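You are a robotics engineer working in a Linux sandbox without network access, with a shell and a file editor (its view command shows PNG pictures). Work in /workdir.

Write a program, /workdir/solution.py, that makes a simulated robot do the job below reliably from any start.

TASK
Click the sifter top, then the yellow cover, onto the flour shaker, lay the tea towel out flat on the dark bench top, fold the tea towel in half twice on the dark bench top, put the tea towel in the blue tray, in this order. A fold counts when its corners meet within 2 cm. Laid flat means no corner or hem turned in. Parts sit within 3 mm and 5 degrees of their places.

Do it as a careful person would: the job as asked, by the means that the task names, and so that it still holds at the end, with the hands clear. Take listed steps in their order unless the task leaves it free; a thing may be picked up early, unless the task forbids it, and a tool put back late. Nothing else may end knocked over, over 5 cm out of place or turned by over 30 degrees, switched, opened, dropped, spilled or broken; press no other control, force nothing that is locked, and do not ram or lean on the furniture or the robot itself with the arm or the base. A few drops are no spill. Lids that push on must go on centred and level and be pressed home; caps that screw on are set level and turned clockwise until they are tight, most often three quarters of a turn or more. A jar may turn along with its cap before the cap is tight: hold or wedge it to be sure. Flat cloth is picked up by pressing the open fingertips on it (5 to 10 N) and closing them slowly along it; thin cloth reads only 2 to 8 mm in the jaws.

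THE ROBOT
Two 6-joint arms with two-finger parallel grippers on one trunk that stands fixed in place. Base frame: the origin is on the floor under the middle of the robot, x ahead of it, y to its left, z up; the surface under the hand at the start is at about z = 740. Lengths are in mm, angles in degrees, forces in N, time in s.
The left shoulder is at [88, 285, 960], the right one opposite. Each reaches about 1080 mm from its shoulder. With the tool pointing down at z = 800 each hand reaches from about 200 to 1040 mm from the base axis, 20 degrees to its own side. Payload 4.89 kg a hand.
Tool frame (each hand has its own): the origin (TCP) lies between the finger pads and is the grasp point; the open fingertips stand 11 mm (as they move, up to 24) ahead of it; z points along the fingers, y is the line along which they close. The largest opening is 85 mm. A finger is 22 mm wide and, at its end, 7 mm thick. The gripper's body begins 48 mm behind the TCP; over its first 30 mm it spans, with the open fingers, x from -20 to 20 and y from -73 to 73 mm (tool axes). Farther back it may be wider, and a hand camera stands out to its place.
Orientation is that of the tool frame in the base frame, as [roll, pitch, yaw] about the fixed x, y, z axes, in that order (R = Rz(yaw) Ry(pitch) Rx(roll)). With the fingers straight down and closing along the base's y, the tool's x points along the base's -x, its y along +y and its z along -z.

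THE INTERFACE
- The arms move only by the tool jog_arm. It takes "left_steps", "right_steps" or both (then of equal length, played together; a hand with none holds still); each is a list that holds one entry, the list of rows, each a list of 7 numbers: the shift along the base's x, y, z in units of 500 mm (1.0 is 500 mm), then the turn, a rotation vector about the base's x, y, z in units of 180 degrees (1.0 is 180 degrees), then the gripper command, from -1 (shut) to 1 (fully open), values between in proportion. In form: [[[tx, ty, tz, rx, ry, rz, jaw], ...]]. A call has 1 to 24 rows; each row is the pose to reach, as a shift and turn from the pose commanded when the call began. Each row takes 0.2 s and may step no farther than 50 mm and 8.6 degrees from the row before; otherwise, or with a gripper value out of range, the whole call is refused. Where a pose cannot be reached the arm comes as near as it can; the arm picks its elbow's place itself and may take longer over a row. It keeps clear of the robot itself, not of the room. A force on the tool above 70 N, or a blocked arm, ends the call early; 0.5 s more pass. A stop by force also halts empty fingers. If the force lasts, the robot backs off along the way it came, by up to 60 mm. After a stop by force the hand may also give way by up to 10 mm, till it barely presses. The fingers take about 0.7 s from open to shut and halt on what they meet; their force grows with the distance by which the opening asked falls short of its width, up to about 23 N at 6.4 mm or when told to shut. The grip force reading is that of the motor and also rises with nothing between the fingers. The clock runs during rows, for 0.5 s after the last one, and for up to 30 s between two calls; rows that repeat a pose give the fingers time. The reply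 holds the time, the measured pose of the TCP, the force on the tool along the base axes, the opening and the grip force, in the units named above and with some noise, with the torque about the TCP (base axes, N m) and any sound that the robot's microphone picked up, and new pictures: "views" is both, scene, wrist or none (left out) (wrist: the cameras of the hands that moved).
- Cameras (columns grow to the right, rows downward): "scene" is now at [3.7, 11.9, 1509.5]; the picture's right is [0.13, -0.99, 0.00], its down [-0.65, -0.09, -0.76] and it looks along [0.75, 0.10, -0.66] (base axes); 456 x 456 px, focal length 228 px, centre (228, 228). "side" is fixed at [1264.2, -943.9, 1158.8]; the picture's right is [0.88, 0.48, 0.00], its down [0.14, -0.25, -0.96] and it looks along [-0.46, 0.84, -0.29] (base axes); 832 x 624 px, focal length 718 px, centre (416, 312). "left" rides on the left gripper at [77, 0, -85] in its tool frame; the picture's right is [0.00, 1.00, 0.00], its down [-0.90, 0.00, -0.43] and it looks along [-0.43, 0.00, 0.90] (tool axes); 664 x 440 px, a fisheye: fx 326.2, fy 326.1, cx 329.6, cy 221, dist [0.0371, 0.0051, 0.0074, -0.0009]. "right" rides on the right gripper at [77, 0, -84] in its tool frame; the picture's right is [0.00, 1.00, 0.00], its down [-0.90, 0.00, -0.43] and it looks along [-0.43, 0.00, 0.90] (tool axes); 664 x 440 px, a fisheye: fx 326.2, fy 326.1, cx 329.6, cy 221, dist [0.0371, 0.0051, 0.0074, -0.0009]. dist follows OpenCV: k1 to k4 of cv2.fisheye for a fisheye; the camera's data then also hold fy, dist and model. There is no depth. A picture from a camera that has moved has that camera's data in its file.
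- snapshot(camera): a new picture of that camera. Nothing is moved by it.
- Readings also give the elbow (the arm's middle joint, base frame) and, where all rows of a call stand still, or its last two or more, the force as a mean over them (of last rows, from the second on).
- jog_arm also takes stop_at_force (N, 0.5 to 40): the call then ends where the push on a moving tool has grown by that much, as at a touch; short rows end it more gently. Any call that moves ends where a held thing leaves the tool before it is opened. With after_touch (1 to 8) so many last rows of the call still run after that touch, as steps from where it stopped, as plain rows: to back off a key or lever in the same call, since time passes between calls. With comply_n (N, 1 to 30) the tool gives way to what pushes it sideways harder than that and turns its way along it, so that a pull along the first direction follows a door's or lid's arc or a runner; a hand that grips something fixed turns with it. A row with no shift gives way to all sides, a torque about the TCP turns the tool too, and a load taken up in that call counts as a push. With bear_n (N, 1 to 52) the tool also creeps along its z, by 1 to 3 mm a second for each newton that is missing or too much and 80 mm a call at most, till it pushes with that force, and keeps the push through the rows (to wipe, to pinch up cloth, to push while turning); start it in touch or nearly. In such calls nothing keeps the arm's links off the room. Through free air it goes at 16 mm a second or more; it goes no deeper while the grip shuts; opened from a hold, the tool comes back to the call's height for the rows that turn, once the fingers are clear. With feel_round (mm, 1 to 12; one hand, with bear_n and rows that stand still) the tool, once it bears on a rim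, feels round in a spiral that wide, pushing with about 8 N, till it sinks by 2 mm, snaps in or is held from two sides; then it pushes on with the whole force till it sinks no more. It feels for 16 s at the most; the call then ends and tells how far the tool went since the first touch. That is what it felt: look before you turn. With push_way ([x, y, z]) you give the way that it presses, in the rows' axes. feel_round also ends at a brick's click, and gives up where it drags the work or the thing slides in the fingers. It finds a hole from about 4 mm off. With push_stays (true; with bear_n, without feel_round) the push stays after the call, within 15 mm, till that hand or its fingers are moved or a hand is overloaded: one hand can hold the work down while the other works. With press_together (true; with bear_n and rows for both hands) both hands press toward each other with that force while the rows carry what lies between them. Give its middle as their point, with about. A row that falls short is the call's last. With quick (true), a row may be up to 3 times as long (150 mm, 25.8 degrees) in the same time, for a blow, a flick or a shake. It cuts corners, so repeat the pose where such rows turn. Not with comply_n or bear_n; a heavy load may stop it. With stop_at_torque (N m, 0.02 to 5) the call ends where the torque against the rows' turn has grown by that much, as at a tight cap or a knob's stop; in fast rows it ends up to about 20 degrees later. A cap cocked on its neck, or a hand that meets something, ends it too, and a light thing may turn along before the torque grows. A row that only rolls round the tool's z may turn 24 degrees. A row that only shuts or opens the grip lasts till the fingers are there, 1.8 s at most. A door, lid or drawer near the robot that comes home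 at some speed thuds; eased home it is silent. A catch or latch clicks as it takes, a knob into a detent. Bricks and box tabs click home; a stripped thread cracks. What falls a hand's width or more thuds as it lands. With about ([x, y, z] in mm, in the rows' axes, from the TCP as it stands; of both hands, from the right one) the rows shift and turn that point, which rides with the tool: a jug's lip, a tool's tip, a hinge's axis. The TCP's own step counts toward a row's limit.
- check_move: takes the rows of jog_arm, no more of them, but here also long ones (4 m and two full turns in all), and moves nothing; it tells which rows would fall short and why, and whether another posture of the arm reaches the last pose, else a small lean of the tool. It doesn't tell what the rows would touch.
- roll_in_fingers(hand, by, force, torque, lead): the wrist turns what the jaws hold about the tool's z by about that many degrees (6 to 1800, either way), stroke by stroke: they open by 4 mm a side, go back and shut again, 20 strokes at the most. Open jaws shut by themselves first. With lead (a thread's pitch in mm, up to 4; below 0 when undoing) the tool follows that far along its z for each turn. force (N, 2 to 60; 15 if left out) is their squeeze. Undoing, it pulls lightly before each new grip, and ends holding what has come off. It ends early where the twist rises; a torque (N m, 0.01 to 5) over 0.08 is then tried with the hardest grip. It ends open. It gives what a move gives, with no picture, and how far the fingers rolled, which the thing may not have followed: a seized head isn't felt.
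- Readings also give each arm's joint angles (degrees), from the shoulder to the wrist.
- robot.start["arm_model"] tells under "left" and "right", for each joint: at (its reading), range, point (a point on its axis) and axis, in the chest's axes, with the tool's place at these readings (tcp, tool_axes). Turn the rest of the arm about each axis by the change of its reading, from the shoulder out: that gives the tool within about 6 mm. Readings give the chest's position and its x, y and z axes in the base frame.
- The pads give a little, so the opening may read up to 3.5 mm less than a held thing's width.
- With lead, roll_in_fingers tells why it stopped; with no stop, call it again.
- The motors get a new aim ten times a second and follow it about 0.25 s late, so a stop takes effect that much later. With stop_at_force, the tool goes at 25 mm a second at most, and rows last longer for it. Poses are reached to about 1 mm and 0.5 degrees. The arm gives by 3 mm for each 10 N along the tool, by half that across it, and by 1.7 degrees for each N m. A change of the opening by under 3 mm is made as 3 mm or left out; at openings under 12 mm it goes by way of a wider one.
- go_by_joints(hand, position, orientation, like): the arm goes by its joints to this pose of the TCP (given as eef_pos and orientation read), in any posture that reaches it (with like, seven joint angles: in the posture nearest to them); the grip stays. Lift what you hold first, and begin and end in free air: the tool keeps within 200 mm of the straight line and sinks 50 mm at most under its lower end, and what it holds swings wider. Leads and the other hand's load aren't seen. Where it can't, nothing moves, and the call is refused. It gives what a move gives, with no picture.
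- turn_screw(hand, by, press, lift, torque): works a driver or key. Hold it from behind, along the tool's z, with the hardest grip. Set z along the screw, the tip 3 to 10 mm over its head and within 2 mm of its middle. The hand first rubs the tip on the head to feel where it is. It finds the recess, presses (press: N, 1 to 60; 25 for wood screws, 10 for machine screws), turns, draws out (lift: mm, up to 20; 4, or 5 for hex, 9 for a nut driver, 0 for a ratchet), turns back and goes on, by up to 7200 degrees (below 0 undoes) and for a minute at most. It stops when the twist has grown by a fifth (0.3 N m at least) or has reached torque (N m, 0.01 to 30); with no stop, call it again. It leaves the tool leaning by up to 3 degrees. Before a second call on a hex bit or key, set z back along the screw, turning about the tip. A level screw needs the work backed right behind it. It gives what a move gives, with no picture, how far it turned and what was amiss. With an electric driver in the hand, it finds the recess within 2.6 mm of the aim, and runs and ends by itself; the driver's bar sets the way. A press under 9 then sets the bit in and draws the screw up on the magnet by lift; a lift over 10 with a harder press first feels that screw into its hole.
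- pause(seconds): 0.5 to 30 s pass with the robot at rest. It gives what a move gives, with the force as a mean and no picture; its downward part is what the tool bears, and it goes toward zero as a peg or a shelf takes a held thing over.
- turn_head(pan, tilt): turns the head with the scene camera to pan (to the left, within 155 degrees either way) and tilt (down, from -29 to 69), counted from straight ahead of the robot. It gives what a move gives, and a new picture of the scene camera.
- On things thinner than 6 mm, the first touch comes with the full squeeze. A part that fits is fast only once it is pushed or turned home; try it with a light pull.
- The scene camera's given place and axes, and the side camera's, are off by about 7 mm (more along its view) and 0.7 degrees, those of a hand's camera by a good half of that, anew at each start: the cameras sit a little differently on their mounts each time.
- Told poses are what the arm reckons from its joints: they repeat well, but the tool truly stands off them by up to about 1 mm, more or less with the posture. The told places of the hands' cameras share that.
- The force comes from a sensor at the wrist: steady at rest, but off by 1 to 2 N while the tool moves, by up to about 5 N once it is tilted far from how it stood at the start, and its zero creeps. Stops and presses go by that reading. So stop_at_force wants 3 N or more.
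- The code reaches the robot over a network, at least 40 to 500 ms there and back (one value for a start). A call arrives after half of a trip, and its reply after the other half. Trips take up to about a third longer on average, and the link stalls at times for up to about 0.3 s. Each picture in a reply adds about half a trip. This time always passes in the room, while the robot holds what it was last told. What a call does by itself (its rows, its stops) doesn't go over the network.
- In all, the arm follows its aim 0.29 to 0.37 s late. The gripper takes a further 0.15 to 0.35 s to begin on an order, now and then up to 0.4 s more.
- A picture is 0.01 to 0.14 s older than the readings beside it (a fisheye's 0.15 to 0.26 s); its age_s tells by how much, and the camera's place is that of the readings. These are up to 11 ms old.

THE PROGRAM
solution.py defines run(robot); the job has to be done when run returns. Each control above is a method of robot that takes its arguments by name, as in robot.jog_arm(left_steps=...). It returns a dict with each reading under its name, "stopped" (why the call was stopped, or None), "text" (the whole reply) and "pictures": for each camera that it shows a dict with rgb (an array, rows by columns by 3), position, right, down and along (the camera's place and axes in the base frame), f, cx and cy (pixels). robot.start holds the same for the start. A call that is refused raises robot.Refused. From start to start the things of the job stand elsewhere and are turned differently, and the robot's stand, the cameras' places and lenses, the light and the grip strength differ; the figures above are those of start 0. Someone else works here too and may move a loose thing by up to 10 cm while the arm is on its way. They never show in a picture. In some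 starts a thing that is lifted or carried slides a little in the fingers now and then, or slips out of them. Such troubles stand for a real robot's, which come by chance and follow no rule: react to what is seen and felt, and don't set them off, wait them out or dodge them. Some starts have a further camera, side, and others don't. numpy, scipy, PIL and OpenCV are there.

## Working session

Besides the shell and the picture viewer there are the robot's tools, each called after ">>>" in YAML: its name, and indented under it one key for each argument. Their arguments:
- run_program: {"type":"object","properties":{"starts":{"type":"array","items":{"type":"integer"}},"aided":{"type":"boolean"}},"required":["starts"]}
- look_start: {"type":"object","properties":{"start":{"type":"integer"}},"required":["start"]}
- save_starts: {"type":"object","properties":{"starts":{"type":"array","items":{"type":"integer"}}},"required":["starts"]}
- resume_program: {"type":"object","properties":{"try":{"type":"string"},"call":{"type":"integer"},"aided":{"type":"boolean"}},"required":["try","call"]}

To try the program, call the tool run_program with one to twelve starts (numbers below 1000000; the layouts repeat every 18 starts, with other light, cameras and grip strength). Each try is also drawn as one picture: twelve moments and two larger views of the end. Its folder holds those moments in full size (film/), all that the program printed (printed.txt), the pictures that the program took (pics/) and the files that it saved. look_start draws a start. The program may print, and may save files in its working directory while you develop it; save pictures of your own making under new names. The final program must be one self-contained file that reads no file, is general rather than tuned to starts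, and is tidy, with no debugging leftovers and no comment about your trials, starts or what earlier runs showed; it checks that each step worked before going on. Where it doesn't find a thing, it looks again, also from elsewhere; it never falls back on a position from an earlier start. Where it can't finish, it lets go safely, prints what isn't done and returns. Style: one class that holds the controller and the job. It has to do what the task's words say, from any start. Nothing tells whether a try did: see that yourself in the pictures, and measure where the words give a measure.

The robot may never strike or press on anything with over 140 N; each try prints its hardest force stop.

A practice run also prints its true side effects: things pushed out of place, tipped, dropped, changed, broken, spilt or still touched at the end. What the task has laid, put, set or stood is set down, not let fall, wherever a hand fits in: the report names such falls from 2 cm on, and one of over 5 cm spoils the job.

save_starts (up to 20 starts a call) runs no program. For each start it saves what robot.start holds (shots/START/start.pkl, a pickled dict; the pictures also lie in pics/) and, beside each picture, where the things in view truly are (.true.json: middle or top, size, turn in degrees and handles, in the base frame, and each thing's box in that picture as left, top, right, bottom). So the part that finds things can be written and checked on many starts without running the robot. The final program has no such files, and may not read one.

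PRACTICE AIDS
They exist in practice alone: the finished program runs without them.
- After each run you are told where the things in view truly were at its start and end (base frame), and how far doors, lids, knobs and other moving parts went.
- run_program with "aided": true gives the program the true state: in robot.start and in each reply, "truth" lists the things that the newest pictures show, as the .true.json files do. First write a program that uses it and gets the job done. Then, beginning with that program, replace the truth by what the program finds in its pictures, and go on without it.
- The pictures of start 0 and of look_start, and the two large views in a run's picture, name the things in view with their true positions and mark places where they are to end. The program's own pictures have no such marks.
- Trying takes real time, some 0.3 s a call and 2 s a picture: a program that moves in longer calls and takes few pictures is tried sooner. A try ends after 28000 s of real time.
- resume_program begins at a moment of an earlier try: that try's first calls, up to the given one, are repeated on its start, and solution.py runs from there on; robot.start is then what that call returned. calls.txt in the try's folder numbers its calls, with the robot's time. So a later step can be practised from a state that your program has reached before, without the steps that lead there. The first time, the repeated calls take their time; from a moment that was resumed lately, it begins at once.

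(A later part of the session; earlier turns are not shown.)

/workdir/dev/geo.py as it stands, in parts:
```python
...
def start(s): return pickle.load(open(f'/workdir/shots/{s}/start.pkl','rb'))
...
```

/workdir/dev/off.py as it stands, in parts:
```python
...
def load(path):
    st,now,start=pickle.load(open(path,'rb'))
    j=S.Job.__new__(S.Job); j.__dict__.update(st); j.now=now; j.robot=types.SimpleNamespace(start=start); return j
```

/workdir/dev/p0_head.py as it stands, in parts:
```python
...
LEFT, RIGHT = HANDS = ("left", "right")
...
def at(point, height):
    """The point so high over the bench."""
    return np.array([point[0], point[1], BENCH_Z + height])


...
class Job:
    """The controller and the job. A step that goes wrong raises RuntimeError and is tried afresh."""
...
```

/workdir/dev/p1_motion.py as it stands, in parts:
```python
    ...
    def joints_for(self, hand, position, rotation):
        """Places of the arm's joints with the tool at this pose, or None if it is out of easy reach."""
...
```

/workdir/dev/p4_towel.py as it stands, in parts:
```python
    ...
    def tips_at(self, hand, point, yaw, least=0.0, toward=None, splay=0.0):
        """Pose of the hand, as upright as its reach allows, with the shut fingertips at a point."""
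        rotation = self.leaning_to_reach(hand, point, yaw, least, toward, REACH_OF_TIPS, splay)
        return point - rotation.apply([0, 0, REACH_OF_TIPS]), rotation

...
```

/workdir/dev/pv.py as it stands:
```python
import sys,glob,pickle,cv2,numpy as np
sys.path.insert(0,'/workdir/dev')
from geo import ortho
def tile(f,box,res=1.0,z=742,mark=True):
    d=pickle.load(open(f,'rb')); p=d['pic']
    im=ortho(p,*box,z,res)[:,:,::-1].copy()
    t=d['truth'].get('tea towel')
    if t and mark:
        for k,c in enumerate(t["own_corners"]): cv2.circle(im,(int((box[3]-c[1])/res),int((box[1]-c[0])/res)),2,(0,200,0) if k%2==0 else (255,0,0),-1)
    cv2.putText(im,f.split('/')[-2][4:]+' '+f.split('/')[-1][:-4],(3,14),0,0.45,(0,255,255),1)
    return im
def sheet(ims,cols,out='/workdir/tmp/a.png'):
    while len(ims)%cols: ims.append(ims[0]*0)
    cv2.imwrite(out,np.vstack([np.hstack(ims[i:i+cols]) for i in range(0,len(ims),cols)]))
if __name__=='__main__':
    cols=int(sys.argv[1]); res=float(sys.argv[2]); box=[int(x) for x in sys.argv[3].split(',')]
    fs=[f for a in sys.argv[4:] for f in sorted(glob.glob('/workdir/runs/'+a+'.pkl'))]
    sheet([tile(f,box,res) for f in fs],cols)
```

```bash
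cd /workdir/dev; cat p2_vision.py p3_lids.py p5_job.py
```

```text
    # ---------------------------------------------------------------- seeing

    def picture(self, hand):
        """A picture of the hand's camera, corrected for its mount, with a mask of what the fingers leave clear."""
        picture = remounted(self.robot.snapshot(camera=hand)["pictures"][hand], self.mount_error[hand])
        clear = clear_of_fingers(picture, *self.pose(hand), self.opening(hand), hand in self.held)
        return dict(picture, hand=hand, clear=clear)

    def against_wood(self, picture, box, height=0.0, step=1.0):
        """Plan view in log ratios to the bench's own colour, as red, green, blue and where it is in view."""
        colours, seen = plan_view(picture, (600, 1100, -380, 680), step=6.0)
        colours = colours[seen]
        warmth, redness = colours[:, 0] - colours[:, 2], colours[:, 0] - colours[:, 1]
        brown = colours[(warmth > 0.02) & (warmth < 0.5) & (redness > 0.04) & (redness < 0.35)]
        if len(brown) < 50:
            raise RuntimeError("the bench is not in view")
        wood = np.median(brown[brown[:, 1] <= np.percentile(brown[:, 1], 70)], axis=0)
        colours, seen = plan_view(picture, box, height, step)
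        return (*np.moveaxis(colours - wood, -1, 0), seen)

    def grain_matches(self, first, second, size=56, slack=20):
        """Pixels in two pictures that show the same patches of wood grain."""
        middle = (first["position"] + second["position"]) / 2
        box = (600, 980, middle[1] - 300, middle[1] + 300)
        grain, usable = [], True
        for picture in (first, second):
            red, green, blue, seen = self.against_wood(picture, box)
            usable = usable & seen & (np.abs(green) < 0.45) & (np.abs(red - blue) < 0.22)
            colours = np.dstack([red, green, blue])
            grain.append(cv2.GaussianBlur(colours, (0, 0), 1.5) - cv2.GaussianBlur(colours, (0, 0), 6))
        pairs = []
        for i, j in itertools.product(*(range(slack, n - size - slack, size // 2) for n in usable.shape)):
            if not usable[i - 4:i + size + 4, j - 4:j + size + 4].all():
                continue
            fit = cv2.matchTemplate(grain[1][i - slack:i + size + slack, j - slack:j + size + slack],
                                    grain[0][i:i + size, j:j + size], cv2.TM_CCOEFF_NORMED)
            u, v = np.unravel_index(fit.argmax(), fit.shape)
            if fit[u, v] > 0.5 and 0 < min(u, v) and max(u, v) < 2 * slack:
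                fine = [(a - c) / (2 * (a - 2 * b + c)) for a, b, c in (fit[u - 1:u + 2, v], fit[u, v - 1:v + 2])]
                point = at((box[0] + i + size / 2, box[2] + j + size / 2), 0)
                pairs.append((point, point + [u + fine[0] - slack, v + fine[1] - slack, 0]))
        pairs = np.reshape(pairs, (-1, 2, 3))
        return to_pixels(first, pairs[:, 0]), to_pixels(second, pairs[:, 1])

    def calibrate(self, pictures):
        """Find how the hand cameras sit on their mounts, so that the wood grain agrees between the pictures."""
        links = [(a, b, *self.grain_matches(a, b)) for a, b in itertools.combinations(pictures, 2)]

        def misfit(errors):
            error = dict(zip(HANDS, errors.reshape(2, 6)))
            gaps = [to_plane(remounted(a, error[a["hand"]]), in_a, BENCH_Z)
                    - to_plane(remounted(b, error[b["hand"]]), in_b, BENCH_Z) for a, b, in_a, in_b in links if len(in_a)]
            return np.concatenate([gap[:, :2].ravel() for gap in gaps] + [0.05 * errors])

        errors = least_squares(misfit, np.zeros(12), loss="soft_l1").x
        errors = least_squares(misfit, errors, loss="cauchy", f_scale=0.7).x
        self.mount_error = dict(zip(HANDS, errors.reshape(2, 6)))
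        return [remounted(picture, self.mount_error[picture["hand"]]) for picture in pictures]

    def find_bench(self, picture):
        """The front edge and the left end are where the brown of the wood ends."""
        box = (540, 900, 150, 900)
        red, _, blue, seen = self.against_wood(picture, box)
        warmth = np.where(seen, np.clip(red - blue, -0.3, 0.1), np.nan)

        def steepest_rise(profile):
            rise = np.nan_to_num(np.convolve(profile, np.r_[np.ones(6), -np.ones(6)], "valid"))
            return int(rise.argmax()) + 5.5

        self.front = box[0] + steepest_rise(np.ma.masked_invalid(warmth[:140, :400]).mean(1).filled(np.nan))
        self.left_end = box[3] - 1 - steepest_rise(np.ma.masked_invalid(warmth[80:, :400:-1]).mean(0).filled(np.nan))

    def find_tray(self, picture):
        """Note the corners of the tray's rim if the whole of it is in view."""
        box = (self.front - 40, self.front + 520, picture["position"][1] - 380, picture["position"][1] + 380)
        red, _, blue, seen = self.against_wood(picture, box, TRAY_HEIGHT, 2.0)
        on_bench = np.arange(len(red))[:, None] * 2.0 > 40
        mask = cv2.morphologyEx((seen & on_bench & (blue - red > 0.45)).astype(np.uint8), cv2.MORPH_OPEN, disc(2))
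        for outline in outlines(mask)[:1]:
            rectangle = cv2.minAreaRect(outline * 2.0)
            if 215 < min(rectangle[1]) < 260 and 280 < max(rectangle[1]) < 325:
                self.tray = cv2.boxPoints(rectangle).astype(float) + [box[0], box[2]]
                return True
        return False

    def height_of(self, name):
        return SEATED_TOP[self.lids_on[-1]] if name == "shaker" and self.lids_on else PARTS[name]["height"]

    def face_of(self, name):
        """The part whose top face shows from above."""
        return self.lids_on[-1] if name == "shaker" and self.lids_on else name

    def spot_part(self, name, pictures):
        """Rough place of a part: a disc of its colour on which the pictures agree at its height."""
        step, face = 2.0, self.face_of(name)
        box = (self.front, self.front + 500, self.tray[:, 1].max(), self.left_end)
        x, y = np.meshgrid(np.arange(box[0], box[1], step), np.arange(box[2], box[3], step), indexing="ij")
        total, views, darkest = 0.0, 0, np.inf
        for picture in pictures:
            red, green, blue, seen = self.against_wood(picture, box, self.height_of(name), step)
            if face == "cover":
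                alike = (green > 0.35) & (green - blue > 0.1) & (red - green < 0.1)
            else:
                alike = ((blue - red > 0.21) | (green > 0.55)) & (blue - red < 0.54) & (red - green < -0.08)
            in_view = disc_mean(seen, 20 / step) > 0.9
            share = (disc_mean(alike, 26 / step) - 2 * (disc_mean(alike, 60 / step) - 0.42).clip(0)
                     - 10 * disc_mean(red - green > 0.25, 22 / step) - 0.15 * (y > self.left_end - 70))
            total, views = total + in_view * share, views + in_view
            darkest = np.minimum(darkest, np.where(in_view, disc_mean(green, 14 / step), np.inf))
        score = total / np.maximum(views, 1) - 0.1 * (views < len(pictures))
        score[(darkest > 0.12) == (face == "shaker")] -= 0.3
        for other, place in self.places.items():
            if other != name:
                score[np.hypot(x - place[0], y - place[1]) < 45] = 0
        best = cv2.GaussianBlur(score.astype(np.float32), (0, 0), 2).argmax()
        return at((x.flat[best], y.flat[best]), 0) if score.flat[best] > 0.6 else None

    def fit_rim(self, picture, face, near, height, slack=12.0):
        """Exact middle of a part's top face close to a place, or None if its edge does not show there."""
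        angles = np.radians(np.arange(0, 360, 5))
        ring = np.c_[np.cos(angles), np.sin(angles), np.zeros_like(angles)]
        grey = np.log(picture["rgb"][..., :2].mean(-1, dtype=np.float32) + 5)
        centre = at(near, height)
        for span, step in ((slack, 1.0), (1.2, 0.2)):
            ticks = np.arange(-span, span + step / 2, step)
            centres = centre + np.array([(dx, dy, 0) for dx in ticks for dy in ticks])
            contrast = 0
            for radius, weight in PARTS[face]["edge"]:
                pixels = to_pixels(picture, centres[:, None] + radius * ring).astype(np.float32)
                contrast = contrast + weight * cv2.remap(grey, pixels[..., 0], pixels[..., 1], cv2.INTER_CUBIC)
            best = np.tanh(contrast / (0.5 if face == "cover" else 0.2)).mean(1).argmax()
            centre, support = centres[best], (contrast[best] > 0.015).mean()
        return at(centre, 0) if support > 0.72 else None

    def find_towel(self, picture, height=1.0):
        """Outline of the bright patch on the bench that has the most red checks, or None."""
        step = 1.5
        box = (self.front + 2, self.front + 600, self.tray[:, 1].min() - 60, self.left_end - 8)
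        red, green, blue, seen = self.against_wood(picture, box, height, step)
        bright = np.maximum(red, 0.8 * blue) + 0.4 * (red - green).clip(0)
        bare = (seen & (cv2.dilate(np.uint8(bright > 0.55), disc(4)) == 0)).astype(np.float32)
        sheen = cv2.blur(bright * bare, (31, 31)) / np.maximum(cv2.blur(bare, (31, 31)), 0.01)
        cloth = seen & (bright > 0.33 + 0.6 * sheen.clip(0, 0.35)) & (blue - red < 0.5)
        cloth = cv2.morphologyEx(cloth.astype(np.uint8), cv2.MORPH_CLOSE, disc(3))
        count, patches = cv2.connectedComponents(cv2.morphologyEx(cloth, cv2.MORPH_OPEN, disc(1)))
        checks = np.bincount(patches[(red - green > 0.3) & (patches > 0)], minlength=count)
        if checks.max() < 30:
            return None
        return outlines(patches == checks.argmax())[0].astype(float) * step + [box[0], box[2]]

    # ---------------------------------------------------------------- the bench and the shaker

    def right_rest(self):
        """Pose from which the right hand sees the tray and is out of the left hand's way."""
        y = -260.0 if self.tray is None else self.tray[:, 1].mean() - 120
        return at((745, y), 350), fingers_down(15), OPEN

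    def survey(self):
        """Calibrate the hand cameras and find the bench, the tray and the three parts."""
        pictures, self.mount_error = [], {hand: np.zeros(6) for hand in HANDS}
        self.move({LEFT: (at((720, 430), 370), fingers_down(), OPEN),
                   RIGHT: (at((730, -40), 270), fingers_down(75), OPEN)}, rest=1)
        pictures += [self.picture(hand) for hand in HANDS]
        self.move({LEFT: (at((780, 330), 260), fingers_down(-80)), RIGHT: self.right_rest()}, rest=1)
        pictures += [self.picture(hand) for hand in HANDS]
        self.move({LEFT: (at((780, 290), 380), fingers_down())}, rest=1)
        pictures = self.calibrate(pictures + [self.picture(LEFT)])
        self.find_bench(pictures[0])
        if not self.find_tray(pictures[3]):
            self.search_tray()
        for name in ("cover", "shaker", "sifter"):
            self.note_place(name, self.spot_part(name, pictures[0::4]))
        return True

    def search_tray(self):
        position, rotation, jaw = self.right_rest()
        for shift in ((0, 0, 0), (40, 90, 20), (-50, 60, 50), (40, -90, 20), (-50, -60, 50), (80, 0, 30)):
            goal = position + shift
            self.travel({RIGHT: (goal, self.leaning_to_reach(RIGHT, goal, 15), jaw)}, 150)
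            if self.find_tray(self.picture(RIGHT)):
                return
        raise RuntimeError("the tray is not to be seen")

    def note_place(self, name, place):
        if place is None:
            self.places.pop(name, None)
        else:
            self.places[name] = place

    def search_parts(self, attempt):
        """Look over the bench afresh, from other places each time."""
        x = (740, 800, 700)[attempt % 3]
        pictures = []
        for y in (self.left_end - 250, self.left_end - (430, 400, 600)[attempt % 3]):
            self.travel({LEFT: (at((x, y), 340), self.leaning_to_reach(LEFT, at((x, y), 340), 0))}, 180)
            pictures.append(self.picture(LEFT))
        loose = [name for name in ("cover", "shaker", "sifter") if name not in self.lids_on and name != self.carried()]
        self.places = {}
        for name in loose:
            self.note_place(name, self.spot_part(name, pictures))

    def carried(self):
        return self.in_hand if LEFT in self.held else None

    def locate(self, name, yaw=0.0):
        """Exact place of a part, seen from close above it."""
        for attempt in range(4):
            if name in self.places:
                over = at(self.places[name] + 45 * heading(yaw), self.height_of(name) / 4 + 150)
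                self.travel({LEFT: (over, self.leaning_to_reach(LEFT, over, yaw))}, 155)
                picture = self.picture(LEFT)
                place = self.fit_rim(picture, self.face_of(name), self.places[name], self.height_of(name), 15.0)
                if place is not None:
                    self.places[name] = place
                    return place
            self.search_parts(attempt)
        raise RuntimeError(f"the {name} is not to be seen")

    def choose_grip(self, stations, opening, ignore):
        """Yaw and lean of the left hand that suit all the TCP stations: in reach and clear of the other parts."""
        best, least = None, np.inf
        for lean in (0, 8, -8, 16, -16, 22, -22, 28, -28):
            for yaw in range(-120, 121, 15):
                rotation = fingers_down(yaw, lean)
                gap = min(self.clearance(station, rotation, opening, ignore) for station in stations)
                cost = abs(lean) + 0.03 * abs(yaw) + 3 * max(0, 18 - gap)
                if cost < least and all(self.reaches(LEFT, station + lift * UP, rotation)
                                        for station in stations for lift in (0, 70)):
                    best, least = (yaw, lean), cost
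        if best is None:
            raise RuntimeError("no grip is in reach")
        return best

    def take_part(self, name, tip_height, goal):
        """Grip a part in a way that suits its goal too; gives the TCP's offset from its foot, and the hand's yaw."""
        width = 2 * PARTS["sifter" if name == "shaker" else name]["radius"]
        wide = width + 18
        for _ in range(4):
            place = self.locate(name)
            yaw, lean = self.choose_grip([foot + (tip_height + tip_reach(width)) * UP for foot in (place, goal)],
                                         wide, (name,))
            rotation = fingers_down(yaw, lean)
            offset = (tip_height + 11 * np.sin(np.radians(abs(lean)))) * UP - rotation.apply([0, 0, tip_reach(width)])
            self.travel({LEFT: (place + offset + 75 * UP, rotation, wide)}, 155)
            place = self.fit_rim(self.picture(LEFT), self.face_of(name), place, self.height_of(name), 6.0)
            if place is None:
                continue
            self.places[name] = place
            if not self.move({LEFT: [(place + offset + 45 * UP,), (place + offset,)]}, step=15, rest=1, stop_at_force=8):
                continue
            self.set_jaws({LEFT: [0]})
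            if abs(self.opening(LEFT) - width + 1.5) < 3.5:
                self.held[LEFT], self.in_hand = width - 8, name
                self.taken_from = self.places.pop(name), self.pose(LEFT)[0] - place
                return self.pose(LEFT)[0] - place, yaw
            self.let_go({LEFT: wide})
        raise RuntimeError(f"the {name} could not be gripped")

    def set_down(self, foot, offset):
        """Lower the part in the left hand until the bench bears it, and leave it there."""
        self.move({LEFT: (foot + offset - 12 * UP,)}, step=6, stop_at_force=4)
        self.places[self.in_hand] = foot
        self.let_go({LEFT: 78})
        self.move({LEFT: (self.aim[LEFT][0] + 50 * UP,)})

    def press(self, force, **options):
        self.move({LEFT: (None,)}, rest=2, bear_n=force, push_way=[0, 0, -1], **options)

    def seat_lid(self, name, offset, yaw):
        """Push the lid in the hand onto the shaker; True if it has snapped on or sits deep enough to let go."""
        rotation, seat = self.aim[LEFT][1], SEATED_TOP[name] - PARTS[name]["height"]
        for _ in range(3):
            self.move({LEFT: (at(self.aim[LEFT][0], max(self.aim[LEFT][0][2] - BENCH_Z, 155)),)})
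            foot = self.locate("shaker", yaw) + offset
            self.move({LEFT: (foot + (self.height_of("shaker") + 25) * UP, rotation)}, step=30, rest=1)
            if self.move({LEFT: (foot + (seat - 6) * UP,)}, step=5, stop_at_force=5):
                continue
            self.press(17)
            if not self.snaps and self.pose(LEFT)[0][2] > foot[2] + seat + 3:
                self.press(17, feel_round=6)
            return self.snaps > 0 or self.pose(LEFT)[0][2] < foot[2] + seat + 3
        return False

    def press_home(self, name):
        """Press on the middle of the lid with shut fingertips; True once it has been heard to snap."""
        rotation = self.aim[LEFT][1]
        top = at(self.places["shaker"], SEATED_TOP[name] + 3) - rotation.apply([0, 0, REACH_OF_TIPS])
        self.move({LEFT: (top + 30 * UP,)})
        self.set_jaws({LEFT: [0]})
        for force in (30, 45):
            touched = not self.move({LEFT: (top - 10 * UP,)}, step=5, stop_at_force=5)
            if touched:
                self.press(force)
            self.move({LEFT: (top + 35 * UP, rotation)})
            if self.snaps or not touched:
                break
        return touched and self.snaps > 0

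    def click_on(self, name):
        """Carry a lid to the shaker and click it on. One that slipped out right above it may only need the press."""
        shaker = self.places["shaker"] if "shaker" in self.places else self.locate("shaker")
        slipped = self.in_hand == name and name not in self.places and np.linalg.norm((self.aim[LEFT][0] - shaker)[:2]) < 35
        if not (slipped and self.press_home(name)):
            self.snaps = 0
            offset, yaw = self.take_part(name, 3.0, shaker + (SEATED_TOP[name] - PARTS[name]["height"]) * UP)
            if not self.seat_lid(name, offset, yaw):
                raise RuntimeError(f"the {name} did not go onto the shaker")
            self.let_go({LEFT: 78})
            if not self.press_home(name):
                raise RuntimeError(f"the {name} did not snap on")
        self.lids_on.append(name)
        return True

    def shift_shaker(self, goal):
        """Move the capped shaker just clear of the bench, round the left of the towel, without turning it."""
        offset, _ = self.take_part("shaker", 76.0, goal)
        start = self.pose(LEFT)[0] - offset
        bend = at(min(start, goal, key=lambda foot: foot[1]), 0) + [0, min(120, abs(goal[1] - start[1])), 0]
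        self.move({LEFT: [(foot + offset + 6 * UP,) for foot in (start, bend, goal)]}, step=30, rest=1)
        self.set_down(goal, offset)

    def clear_bench(self):
        """Stand the shaker aside if it is where the towel needs room."""
        place = self.locate("shaker")
        if place[0] < 830 or place[1] < self.towel_side() + 570:
            if self.shaker_home is None:
                self.shaker_home = place
            self.shift_shaker(at((self.front + 350, self.left_end - 125), 0))
        return True

    def return_shaker(self):
        if self.shaker_home is not None and np.linalg.norm(self.locate("shaker") - self.shaker_home) > 15:
            self.shift_shaker(self.shaker_home)
            return False
        return True

    # ---------------------------------------------------------------- the job

    def let_part_go(self):
        """Set down on the bench a part that is still held, and take the left hand up."""
        if LEFT in self.held:
            foot, offset = self.taken_from
            self.travel({LEFT: (foot + offset + 20 * UP, self.aim[LEFT][1])}, 155)
            self.set_down(foot, offset)
        self.let_go({LEFT: 78})
        self.move({LEFT: (at(self.aim[LEFT][0], max(155, self.aim[LEFT][0][2] - BENCH_Z)),)})

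    def persist(self, step, recover, tries):
        """Run a step until it gives True, getting the hands free after each mishap."""
        for _ in range(tries):
            try:
                if step():
                    return True
            except (RuntimeError, self.robot.Refused) as trouble:
                print("Trying again:", trouble)
                self.note(str(trouble))
                try:
                    recover()
                except (RuntimeError, self.robot.Refused) as trouble:
                    print("While letting go:", trouble)
        return False

    def work(self):
        stages = [("survey the bench", self.survey, self.let_part_go, 3),
                  ("click the sifter top on", lambda: self.click_on("sifter"), self.let_part_go, 5),
                  ("click the cover on", lambda: self.click_on("cover"), self.let_part_go, 5),
                  ("make room for the towel", self.clear_bench, self.let_part_go, 4),
                  ("lay out, fold and put away the towel", self.work_on_towel, self.hands_off, 45),
                  ("stand the shaker back", self.return_shaker, self.let_part_go, 3)]
        for index, (_, step, recover, tries) in enumerate(stages):
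            if not self.persist(step, recover, tries):
                print("Not done:", "; ".join(stage[0] for stage in stages[index:]))
                return
            self.checkpoint("stage%d" % index)
        self.move({LEFT: (at(self.aim[LEFT][0], 200),)})
        print("Done.")
```

```bash
cd /workdir/dev; cat devwrap.py r2.py r9.py r10.py mk.sh nn.py f2stat.py; ls ../runs | tail -30; nproc
```

```text
import pickle, time, traceback, sys
np.set_printoptions(precision=1, suppress=True, linewidth=200)
T0 = time.time()
STARTS = {552:0,527:1,537:2,553:3,331:4,575:5,529:6,523:7,307:8,522:9,633:10,534:11,639:12,618:13,334:14,492:15,461:16,623:17}
class Spy:
    def __init__(s, robot):
        s.robot = robot; s.start = robot.start; s.Refused = robot.Refused; s.n = 0; s.truth = {}; s.t = robot.start.get("t", 0)
        s.note(robot.start); s.log = open("log.txt", "w"); s.notes = open("notes.txt", "w")
    def note(s, r):
        for x in r.get("truth") or []: s.truth[x["name"]] = x
    def __getattr__(s, name):
        f = getattr(s.robot, name)
        def call(**kw):
            r = f(**kw); s.n += 1; s.note(r); s.t = r.get("t", s.t)
            fr = [x.name for x in traceback.extract_stack()[:-1] if x.filename.endswith("solution.py") and x.name not in ("run", "play", "move", "call", "work")]
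            if name != "snapshot":
                extra = [l for l in r["text"].split("\n") if not l.startswith(("left_", "right_", "t:", "chest", "head", "left joints", "right joints", "stops so", "hardest"))]
                print(s.n, "t=%.1f" % s.t, ">".join(fr[-3:]), {k: v for k, v in kw.items() if "steps" not in k}, *[f"| {h[0]} {r[h+'_eef_pos']} F{r[h+'_wrist_force']} w{r[h+'_gripper_width']} g{r[h+'_grasp_force']}" for h in HANDS if h + "_steps" in kw], extra or "", file=s.log, flush=True)
            else: print(s.n, "snapshot", kw, ">".join(fr[-3:]), file=s.log, flush=True)
            return r
        return call
class Dev(Job):
    def picture(s, hand):
        p = super().picture(hand)
        who = [x.name for x in traceback.extract_stack()[:-1]][-1]
        tag = "%03d_%s_%s" % (s.robot.n, hand[0], who)
        pickle.dump(dict(pic=p, truth=dict(s.robot.truth), state=s.state(), pose=s.pose(hand)), open(tag + ".pkl", "wb"))
        s.last_tag = tag
        return p
    def state(s): return {k: v for k, v in s.__dict__.items() if k not in ("robot", "now")}
    def checkpoint(s, name):
        print("CHECKPOINT", name, "call", s.robot.n, "t=%.0f" % s.robot.t, "real %.0f" % (time.time() - T0), file=s.robot.notes, flush=True)
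        pickle.dump((s.state(), s.now, {k: v for k, v in s.robot.start.items() if k != "pictures"}), open("cp_%s.pkl" % name, "wb"))
    def restore(s, path):
        st, now, start = pickle.load(open(path, "rb")); s.__dict__.update(st); s.now = now; s.robot.start = start
def make(robot):
    spy = Spy(robot)
    if "arm_model" not in spy.start: spy.start = dict(spy.start, arm_model=None)
    j = Dev(spy); j.cams = tuple(c for c in ("side",) if c in (robot.start.get("pictures") or {"side": 0})); j.var = STARTS.get(int(robot.start["left_eef_pos"][0]), -1)
    return j
LIMIT = [1e9]; VERBOSE = [False]
def _note(s, tag, *vals):
    t = s.robot.truth.get("tea towel")
    txt = ""
    if t and tag in ("look", "tray", "laid", "bared", "trail"):
        c = np.array(t["own_corners"])
        txt = "| open %.2f top %d" % (t["lies_open"], t["top_z"] - 740)
        if t["lies_open"] > 0.66: txt += " sides %s" % np.linalg.norm(c - np.roll(c, -1, 0), axis=1).astype(int)
        elif tag in ("look", "tray"): txt += " gaps %s" % sorted(int(np.linalg.norm(a - b)) for a, b in itertools.combinations(c, 2))
    if tag in ("look", "tray"): vals = [v for v in vals if np.ndim(v) < 2]
    print("%s #%d t%.0f" % (tag, s.robot.n, s.robot.t), *[str(np.round(v).astype(int).tolist()).replace(" ", "") if not isinstance(v, str) else v for v in vals], txt, file=s.robot.notes, flush=True)
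    if tag == "look" and s.robot.t > LIMIT[0] and vals[0] == "None": raise TimeoutError("limit")
Dev.note = _note
def _shot(s, tag, cam="side"):
    if cam not in s.cams: return
    r = s.robot.snapshot(camera=cam)
    t = s.robot.truth.get("tea towel")
    if t and VERBOSE[0]: print("  ", tag, np.array(t["own_corners"]).astype(int).tolist(), file=s.robot.notes, flush=True)
    cv2.imwrite("s%03d_%s.jpg" % (s.robot.n, tag), r["pictures"][cam]["rgb"][:, :, ::-1])
Dev.shot = _shot
Dev.cams = ("side",)
def resume(j, robot, path, held=()):
    now = robot.start
    j.restore(path); j.now = now
    j.aim = {h: j.pose(h) for h in HANDS}
    j.jaw = {h: (0 if h in held else j.opening(h)) for h in HANDS}
    j.held = {h: 0.6 for h in held}
def resume_at(j, robot, run, tag):
    import glob
    resume(j, robot, "/workdir/runs/%s/cp_%s.pkl" % (run, "lids" if run < "030" else "stage3"))
    st = pickle.load(open(glob.glob("/workdir/runs/%s/%s*.pkl" % (run, tag))[0], "rb"))["state"]
    j.__dict__.update({k: v for k, v in st.items() if k not in ("aim", "jaw", "held")})
def look(j, h=1.0):
    picture, outline = j.look_at_towel(h); corners, misfit = quadrangle(outline)
    j.note("look", str(times_folded(corners, misfit)), side_lengths(corners), misfit, np.linalg.norm(corners[:, None] - outline, axis=2).min(1))
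    j.pic, j.outline = picture, outline
    return corners
def run(robot):
    j = make(robot)
    LIMIT[0] = 540
    try:
        j.work()
        j.checkpoint("end")
    except TimeoutError: pass
    except Exception:
        print(traceback.format_exc()[-400:], file=j.robot.notes, flush=True)
def run(robot):
    j = make(robot); VERBOSE[0] = True
    try:
        resume_at(j, robot, "017_start0", "%03d" % FLAT)
        j.folds = None
        for _ in range(4):
            if j.work_on_towel(): break
            if j.folds is None: break
    except Exception:
        print(traceback.format_exc()[-400:], file=j.robot.notes, flush=True)
FLAT = 126
def corners_now(j, tag):
    c = np.array(j.robot.truth["tea towel"]["own_corners"]) - [0, 0, 740]
    print("   ", tag, c.round().astype(int).tolist(), "top", j.robot.truth["tea towel"]["top_z"] - 740, file=j.robot.notes, flush=True)
def closeup(j, c, tag):
    for name, x in (("fold", c[1][0] - 15), ("open", c[0][0] + 10)):
        j.travel({RIGHT: (at((x, c[1][1] + 5), 58), fingers_down(90, 35), OPEN)}, 130)
        cv2.imwrite("c_%s_%s.jpg" % (tag, name), j.picture(RIGHT)["rgb"][:, :, ::-1])
    corners_now(j, tag)
FOLD_WIDTH = 58.0
def run(robot):
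    j = make(robot); j.cams = ("side",)
    try:
        resume_at(j, robot, "017_start0", "126")
        j.fold_once(look(j)); c = look(j, 3.5); corners_now(j, "f1")
        j.fold_again(c); j.shot("rel"); corners_now(j, "released")
        sides = {h: j.tips(h)[1] for h in HANDS}
        j.set_jaws({h: [0] for h in HANDS})
        j.lead(sides, [(j.front + 227, 30, 0), (j.front + 244, 13, 0)], step=8, rest=1)
        j.move({h: (j.aim[h][0] + [6, 0, 0],) for h in HANDS}, step=1.5, rest=3, bear_n=6, push_way=[0, 0, -1])
        j.shot("press"); corners_now(j, "pressed"); print("    tips", [j.tips(h) for h in HANDS], file=j.robot.notes, flush=True)
        j.move({h: (j.aim[h][0] + 60 * UP,) for h in HANDS})
        c = look(j, 8.5)
        j.move({LEFT: j.left_rest()})
        closeup(j, c, "b")
    except Exception:
        print(traceback.format_exc()[-400:], file=j.robot.notes, flush=True)
#!/bin/bash
cd /workdir/dev; cat "$@" > /workdir/solution.py; python3 -m py_compile /workdir/solution.py && echo ok
import sys,glob,re
run=sys.argv[1]
for d in sorted(glob.glob(f'/workdir/runs/{run}_*'),key=lambda d:int(d.split('start')[1])):
    out=[]
    for l in open(d+'/notes.txt').read().splitlines():
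        if l.startswith('CHECKPOINT'):
            w=l.split()
            if w[1]=='end': out.append('END '+w[4]+' r'+w[6])
            continue
        m=re.match(r'(.*?) #(\d+) t(\d+) ?(.*)',l)
        if not m: out.append(l.strip()[:90]); continue
        tag,n,t,rest=m.groups(); op=re.search(r'open ([\d.]+)',rest); val=rest.split('|')[0].strip()
        if tag=='pinch': continue
        if tag=='trail': out.append(f'T#{n}:{val}')
        elif tag=='laid': out.append(f'laid#{n}:{val}')
        elif tag=='stretch':
            if int(val.split()[0])>8: out.append('str'+val.replace(' ',',').replace('False','-').replace('True','taut'))
        elif tag=='turned': out.append(f'TURN#{n}:{val}')
        elif tag=='slack': out.append('slack')
        elif tag=='hem': out.append('hem'+val.replace(' ',','))
        elif tag in('look','tray'):
            full=op and (float(op.group(1))>0.9 or not val.startswith('None') or (out and out[-1].startswith(('L0','L1'))))
            k='L'+val.split()[0].replace('None','') if tag=='look' else 'TRAY'
            out.append(f'{k}#{n}'+(f'({op.group(1)[1:] if op.group(1)<"1" else "1"}' if op else '(')+(' '+' '.join(val.split()[1 if tag=='look' else 0:])+re.sub(r'.*top (\d+)',r' h\1',rest).replace(', ',',').replace('sides ','').replace('gaps ','g') if full else '')+')')
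        else: out.append('!'+tag[:46]+'#'+n)
    print(d.split('start')[1]+':',' '.join(out))
import sys,glob,pickle,re,numpy as np
np.set_printoptions(precision=0,suppress=True,linewidth=220)
for run in sys.argv[1:]:
  for d in sorted(glob.glob(f'/workdir/runs/{run}_*'),key=lambda d:int(d.split('start')[1])):
    L=open(d+'/notes.txt').read().splitlines()
    for i,l in enumerate(L):
        m=re.match(r'look #(\d+) t\d+ 1 ',l)
        if not m: continue
        def C(n):
            t=pickle.load(open(glob.glob(f'{d}/{int(n):03d}_*.pkl')[0],'rb'))['truth']['tea towel']; c=np.array(t['own_corners'],float); c[:,2]-=740; return c
        c=C(m.group(1)); c=c[np.argsort(c[:,1]//250*1000+c[:,2])]
        print(d.split('/')[-1],'F1 (low,top | low,top)',c.round().astype(int).tolist())
        for k in L[i+1:i+9]:
            if k.startswith(('pinch','slack')): print('    ',k)
            m=re.match(r'look #(\d+) ',k)
            if m:
                c=C(m.group(1)); c=c[np.argsort(c[:,2])]; print('     F2',c.round().astype(int).tolist()); break
027_start0
028_start0
029_start0
030_start0
031_start0
032_start0
033_start0
034_start0
035_start7
036_start7
037_start7
038_start19
038_start21
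038_start22
038_start23
038_start25
038_start27
038_start30
038_start31
038_start32
038_start33
038_start34
038_start35
039_start0
040_start0
041_start0
042_start0
043_start0
044_start0
045_start0
2
```

```bash
cd /workdir/dev; python3 f2stat.py 038 039 040 041 042 043 044 2>&1 | grep -v pinch | cut -c1-170; for r in 042 043 044 045; do echo $r; cat ../runs/${r}_start0/notes.txt | cut -c1-170; done
```

```text
038_start19 F1 (low,top | low,top) [[808, -77, 1], [807, -70, 5], [809, 359, 1], [808, 361, 4]]
     F2 [[619, 134, 1], [608, 129, 3], [604, 120, 3], [603, 119, 7]]
038_start22 F1 (low,top | low,top) [[807, -57, 1], [807, -53, 5], [807, 380, 6], [807, 385, 8]]
     F2 [[625, 164, 1], [574, 86, 1], [620, 165, 2], [579, 71, 19]]
038_start27 F1 (low,top | low,top) [[809, -72, 1], [808, -69, 3], [807, 364, 5], [808, 365, 7]]
     slack #199 t406 [44,6] 
     slack #204 t416 [44,5] 
     F2 [[621, 140, 1], [609, 133, 2], [605, 124, 5], [606, 127, 7]]
038_start30 F1 (low,top | low,top) [[807, -76, 4], [804, -74, 5], [805, 363, 7], [793, 350, 9]]
     F2 [[578, 79, 2], [605, 129, 4], [619, 134, 6], [588, 60, 15]]
038_start34 F1 (low,top | low,top) [[808, -5, 4], [792, 14, 1], [805, 436, 1], [806, 432, 2]]
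     F2 [[612, 195, 1], [616, 181, 12], [605, 197, 13], [611, 197, 15]]
038_start35 F1 (low,top | low,top) [[810, -74, 2], [804, -73, 4], [808, 365, 5], [809, 361, 6]]
     F2 [[619, 110, 1], [578, 51, 1], [610, 113, 3], [578, 44, 8]]
039_start0 F1 (low,top | low,top) [[809, -69, 1], [809, -77, 5], [806, 364, 1], [809, 357, 2]]
040_start0 F1 (low,top | low,top) [[809, -69, 1], [809, -77, 5], [806, 364, 1], [809, 357, 2]]
041_start0 F1 (low,top | low,top) [[809, -69, 1], [809, -77, 5], [806, 364, 1], [809, 357, 2]]
042_start0 F1 (low,top | low,top) [[615, -76, 1], [610, -66, 3], [613, 360, 1], [611, 366, 2]]
     F2 [[604, -32, 1], [623, -44, 1], [607, -37, 1], [606, -28, 3]]
043_start0 F1 (low,top | low,top) [[615, -76, 1], [610, -66, 3], [613, 361, 1], [611, 366, 2]]
     slack #31 t328 [69,5] 
     F2 [[623, -34, 1], [611, -28, 3], [610, -20, 3], [606, -20, 5]]
044_start0 F1 (low,top | low,top) [[617, -76, 1], [612, -66, 3], [613, 360, 1], [612, 366, 3]]
     slack #24 t300 [55,3] 
     slack #32 t335 [71,4] 
042
look #3 t252 0 [313,430,314,428] 4 | open 0.97 top 9 sides [311 426 311 426]
CHECKPOINT flat call 3 t=252 real 702
pinch #8 t265 [23,23] [23,20] 
look #17 t284 1 [154,429,159,439] 10 | open 0.51 top 14 gaps [6, 11, 426, 432, 436, 442]
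CHECKPOINT f1 call 17 t=284 real 820
pinch #22 t301 [28,23] [28,23] 
look #33 t326 2 [217,161,217,155] 8 | open 0.25 top 24 gaps [4, 5, 9, 17, 22, 23]
CHECKPOINT f2 call 33 t=326 real 1000
pinch #42 t344 [39,23] [37,23] 
tray #49 t363 [225,159,216,167] 10 | open 0.26 top 28 gaps [4, 4, 7, 15, 19, 22]
043
look #3 t252 0 [313,431,314,428] 4 [4,1,4,4] | open 0.97 top 9 sides [311 426 311 426]
pinch #8 t264 [23,22] [23,23] 
look #19 t284 1 [154,428,159,439] 9 [8,4,2,9] | open 0.51 top 14 gaps [5, 11, 427, 432, 437, 442]
    f1 [[615, -76, 1], [610, -66, 3], [611, 366, 2], [613, 361, 1]] top 14.0
pinch #24 t297 [23,23] [32,22] 
again #24 t297 
slack #31 t328 [69,5] 
pinch #32 t330 [32,23] [48,17] 
look #45 t356 2 [214,154,217,163] 8 [8,0,4,2] | open 0.26 top 15 gaps [4, 8, 9, 13, 19, 22]
    a [[611, -28, 3], [623, -34, 1], [606, -20, 5], [610, -20, 3]] top 15.0
look #56 t381 2 [224,155,213,159] 10 [10,2,3,2] | open 0.26 top 20 gaps [6, 7, 8, 12, 13, 19]
    b [[611, -28, 3], [623, -34, 1], [617, -30, 3], [610, -20, 3]] top 20.0
044
look #3 t252 0 [313,430,314,428] 5 [3,1,5,4] | open 0.97 top 9 sides [311 426 311 426]
pinch #8 t265 [23,23] [23,20] 
look #19 t283 1 [155,427,157,439] 9 [8,5,3,9] | open 0.51 top 15 gaps [6, 11, 426, 432, 436, 442]
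    f1 [[617, -76, 1], [612, -66, 3], [612, 366, 3], [613, 360, 1]] top 15.0
slack #24 t300 [55,3] 
pinch #25 t302 [23,23] [32,23] 
again #25 t302 
slack #32 t335 [71,4] 
pinch #33 t337 [32,22] [32,22] 
    released [[613, -35, 3], [623, -40, 1], [609, -32, 6], [612, -30, 4]] top 24.0
    pressed [[613, -35, 3], [623, -40, 1], [609, -32, 6], [612, -30, 4]] top 24.0
    tips [array([803.9, 108.3, 766. ]), array([806.6,  -8.5, 764.6])]
look #52 t368 2 [212,156,219,160] 5 [5,1,5,4] | open 0.26 top 24 gaps [4, 5, 5, 11, 15, 16]
    b [[613, -35, 3], [623, -40, 1], [609, -32, 6], [612, -30, 4]] top 24.0
045
look #3 t252 0 [313,431,314,427] 4 [3,1,4,4] | open 0.97 top 9 sides [311 426 311 426]
pinch #8 t265 [23,23] [23,19] 
look #19 t284 1 [154,427,159,440] 11 [8,4,3,11] | open 0.51 top 14 gaps [5, 11, 427, 432, 437, 442]
    f1 [[616, -77, 1], [611, -67, 3], [612, 365, 3], [613, 360, 1]] top 14.0
slack #24 t301 [37,7] 
pinch #25 t303 [120,18] [32,22] 
    released [[577, 84, 7], [624, 17, 1], [600, 1, 1], [571, 145, 5]] top 29.0
    pressed [[578, 83, 7], [625, 15, 1], [605, 0, 1], [572, 144, 6]] top 28.0
    tips [array([827.3, 108.7, 746.6]), array([828.1,  -8.3, 741.1])]
look #44 t337 None [218,150,267,236] 62 [1,13,2,62] | open 0.31 top 28 gaps [25, 61, 82, 87, 139, 147]
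    b [[578, 83, 6], [625, 15, 1], [605, 0, 1], [572, 144, 5]] top 28.0
```

```bash
cd /workdir/dev; cat fake.py | head -70; cp p4_towel.py p4_045.bak; cp p0_head.py p0_045.bak
cat > t_reach.py <<'E'
import pickle,sys,numpy as np
src=''.join(open(f).read() for f in ('p0_head.py','p1_motion.py','p2_vision.py','p3_lids.py','p4_towel.py','p5_job.py'))
exec(src)
class R: pass
r=R(); r.start=pickle.load(open('/workdir/shots/0/start.pkl','rb'))
j=Job(r); j.front=575; j.left_end=700
print(r.start['arm_model']['left']['range'])
for x in (960,1000):
  for y in (-60,10,150,220):
    out=[]
    for h in (12,190):
      for sp in (0,-20,-30):
        try:
            p,rot=j.tips_at(LEFT,at((x,y),h),-180,splay=sp); z=rot.apply([0,0,1]); out.append((h,sp,int(np.degrees(np.arcsin(z[0]))),int(np.degrees(np.arcsin(z[1])))))
        except RuntimeError: out.append((h,sp,None))
    print(x,y,out)
for y in (-60,150,220):
  for h in (12,190):
    a=j.joints_for(LEFT,*j.tips_at(LEFT,at((1000,y),h),-180,splay=-25)); b=j.joints_for(RIGHT,*j.tips_at(RIGHT,at((601,y),h),0,15,90))
    A=np.concatenate([np.linspace(a[i],a[i+1],20) for i in range(6)]); B=np.concatenate([np.linspace(b[i],b[i+1],20) for i in range(6)])
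    print(y,h,np.linalg.norm(A[:,None]-B,axis=2).min().round(), a[3].round(), a[5].round(), b[3].round(), b[5].round())
E
python3 t_reach.py
```

```text
"""Kinematic dry run: checks reach and row limits of the towel routines."""
import sys; sys.path.insert(0,'/workdir/dev')
from off import *
class Fake:
    def __init__(s,j): s.j=j; s.start=j.robot.start; s.n=0
    def jog_arm(s,**kw):
        now=dict(s.j.now,stopped=None,text='')
        for h in HANDS:
            if h+'_steps' in kw:
                rows=np.array(kw[h+'_steps'][0]); p,r=s.j.aim[h]
                d=np.diff(np.vstack([np.zeros(7),rows]),axis=0)
                assert np.linalg.norm(d[:,:3],axis=1).max()*500<50
                for row in rows[::2].tolist()+[rows[-1].tolist()]:
                    P=p+np.array(row[:3])*500; R=Rotation.from_rotvec(np.array(row[3:6])*np.pi)*r
                    if not s.j.reaches(h,P,R):
                        import traceback; print('  short',h,P.round(),[x.name for x in traceback.extract_stack()[1:-3]])
                now[h+'_eef_pos']=P; now[h+'_orientation']=R.as_euler('xyz',degrees=True); now[h+'_gripper_width']=max(2.5,(rows[-1,6]+1)*42.5); now[h+'_grasp_force']=30
        return now
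def fake(path):
    j=load(path); j.robot=Fake(j); j.note=lambda *a:None; j.shot=lambda *a:None; return j
def rect(x0,x1,y0,y1):
    c=np.array([[x0,y0],[x1,y0],[x1,y1],[x0,y1]],float); return c,np.linspace(c,np.roll(c,-1,0),200).transpose(1,0,2).reshape(-1,2)
if __name__=='__main__':
  for run in ('013_start0','013_start2'):
    j=fake(f'/workdir/runs/{run}/cp_lids.pkl'); y=j.towel_side(); print(run,y)
    j.picture=lambda h:None; j.find_tray=lambda p:True
    j.move({RIGHT:j.right_rest()})
    c,o=rect(650,940,y,y+425); j.find_towel=lambda p,h=0: rect(577,840,y,y+425)[1]; j.lay_by_hem(o,c[0],c[3],np.array([1.,0]))
    c,o=rect(597,915,y,y+425); j.find_towel=lambda p,h=0: rect(677,1000,y,y+425)[1]; j.look_at_towel(); j.lay_by_hem(o,c[1],c[2],np.array([-1.,0]))
    j.find_towel=lambda p,h=0: rect(600,915,y,y+400)[1]; j.turn_round(rect(597,915,y,y+425)[0])
    j.look_at_towel();j.fold_once(rect(597,915,y,y+425)[0]); j.look_at_towel(); j.fold_again(rect(603,760,y,y+425)[0]); j.look_at_towel(); ty=j.tray[:,1].mean(); j.find_towel=lambda p,h=0: rect(670,890,ty-80,ty+80)[1]; print(j.put_in_tray(rect(620,832,y+45,y+205)[0])); j.fetch_back(j.find_towel(0))
    j.find_towel=lambda p,h=0: rect(690,750,y+130,y+600)[1]; j.look_at_towel()
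    j.shake_out(rect(780,900,y+100,y+300)[1]); j.look_at_towel()
    c=np.array([[615,y+10],[875,y+215],[615,y+540]],float); o=np.linspace(c,np.roll(c,-1,0),200).transpose(1,0,2).reshape(-1,2)
    j.lay_by_hem(o,c[1],c[2],unit(c[0]-c[1])); j.held={LEFT:0.6}; j.hands_off()
[[-170.0, 170.0], [-95.0, 112.0], [0.0, 0.0], [2.0, 164.0], [-66.0, 273.0], [-170.0, 170.0], [-175.0, 175.0]]
960 -60 [(12, 0, 24, -12), (12, -20, 27, -3), (12, -30, 29, 0), (190, 0, 27, -14), (190, -20, 30, -5), (190, -30, 33, -1)]
960 10 [(12, 0, 18, -8), (12, -20, 20, 0), (12, -30, 29, 0), (190, 0, 21, -9), (190, -20, 23, -1), (190, -30, 29, 0)]
960 150 [(12, 0, None), (12, -20, 68, -10), (12, -30, 77, -8), (190, 0, None), (190, -20, 68, -10), (190, -30, 77, -8)]
960 220 [(12, 0, None), (12, -20, None), (12, -30, None), (190, 0, None), (190, -20, None), (190, -30, None)]
1000 -60 [(12, 0, 31, -15), (12, -20, 37, -7), (12, -30, 40, -4), (190, 0, 34, -16), (190, -20, 41, -9), (190, -30, 44, -5)]
1000 10 [(12, 0, 25, -10), (12, -20, 27, -2), (12, -30, 29, 0), (190, 0, 29, -12), (190, -20, 30, -4), (190, -30, 33, -1)]
1000 150 [(12, 0, None), (12, -20, 72, -10), (12, -30, 80, -8), (190, 0, None), (190, -20, 72, -10), (190, -30, 80, -8)]
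1000 220 [(12, 0, None), (12, -20, None), (12, -30, None), (190, 0, None), (190, -20, None), (190, -30, None)]
-60 12 189.0 [452. 257. 983.] [759.  -3. 893.] [ 299. -346. 1304.] [ 505. -156. 1002.]
-60 190 187.0 [ 435.  264. 1086.] [ 751.    2. 1054.] [ 203. -372. 1358.] [ 505. -156. 1179.]
150 12 239.0 [479. 356. 988.] [724. 194. 699.] [ 326. -243. 1240.] [517.  28. 995.]
150 190 248.0 [ 445.  361. 1130.] [724. 194. 877.] [ 272. -277. 1300.] [ 517.   28. 1173.]Traceback (most recent call last):
  File "/workdir/dev/t_reach.py", line 19, in <module>
    a=j.joints_for(LEFT,*j.tips_at(LEFT,at((1000,y),h),-180,splay=-25)); b=j.joints_for(RIGHT,*j.tips_at(RIGHT,at((601,y),h),0,15,90))
                         ~~~~~~~~~^^^^^^^^^^^^^^^^^^^^^^^^^^^^^^^^^^^^
  File "<string>", line 768, in tips_at
  File "<string>", line 392, in leaning_to_reach
RuntimeError: [1000.  220.  752.] is out of the left hand's reach
```

```bash
cd /workdir/dev; sed -i 's/-180,splay=sp/0,splay=-sp/; s/-180,splay=-25/0,splay=20/' t_reach.py; python3 t_reach.py 2>&1 | tail -16; python3 pv.py 1 1.5 540,1120,-200,500 '044_start0/019*'
```

```text
[[-170.0, 170.0], [-95.0, 112.0], [0.0, 0.0], [2.0, 164.0], [-66.0, 273.0], [-170.0, 170.0], [-175.0, 175.0]]
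960 -60 [(12, 0, 24, -12), (12, -20, 27, -3), (12, -30, 29, 0), (190, 0, 27, -14), (190, -20, 30, -5), (190, -30, 33, -1)]
960 10 [(12, 0, 18, -8), (12, -20, 20, 0), (12, -30, 29, 0), (190, 0, 21, -9), (190, -20, 23, -1), (190, -30, 29, 0)]
960 150 [(12, 0, 7, -2), (12, -20, 20, 0), (12, -30, 29, 0), (190, 0, 11, -3), (190, -20, 20, 0), (190, -30, 29, 0)]
960 220 [(12, 0, 3, 0), (12, -20, 20, 0), (12, -30, 29, 0), (190, 0, 7, -1), (190, -20, 20, 0), (190, -30, 29, 0)]
1000 -60 [(12, 0, 31, -15), (12, -20, 37, -7), (12, -30, 40, -4), (190, 0, 34, -16), (190, -20, 41, -9), (190, -30, 44, -5)]
1000 10 [(12, 0, 25, -10), (12, -20, 27, -2), (12, -30, 29, 0), (190, 0, 29, -12), (190, -20, 30, -4), (190, -30, 33, -1)]
1000 150 [(12, 0, 15, -4), (12, -20, 20, 0), (12, -30, 29, 0), (190, 0, 19, -5), (190, -20, 20, 0), (190, -30, 29, 0)]
1000 220 [(12, 0, 11, -2), (12, -20, 20, 0), (12, -30, 29, 0), (190, 0, 15, -3), (190, -20, 20, 0), (190, -30, 29, 0)]
-60 12 196.0 [453. 261. 984.] [764.   5. 897.] [ 299. -346. 1304.] [ 505. -156. 1002.]
-60 190 194.0 [ 436.  268. 1086.] [ 756.   10. 1058.] [ 203. -372. 1358.] [ 505. -156. 1179.]
150 12 229.0 [ 463.  349. 1075.] [815. 165. 968.] [ 326. -243. 1240.] [517.  28. 995.]
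150 190 221.0 [ 449.  351. 1117.] [ 815.  165. 1146.] [ 272. -277. 1300.] [ 517.   28. 1173.]
220 12 227.0 [ 458.  382. 1104.] [815. 227. 968.] [ 333. -207. 1206.] [521.  92. 994.]
220 190 203.0 [ 434.  384. 1158.] [ 815.  227. 1146.] [ 293. -237. 1265.] [ 522.   92. 1171.]
```

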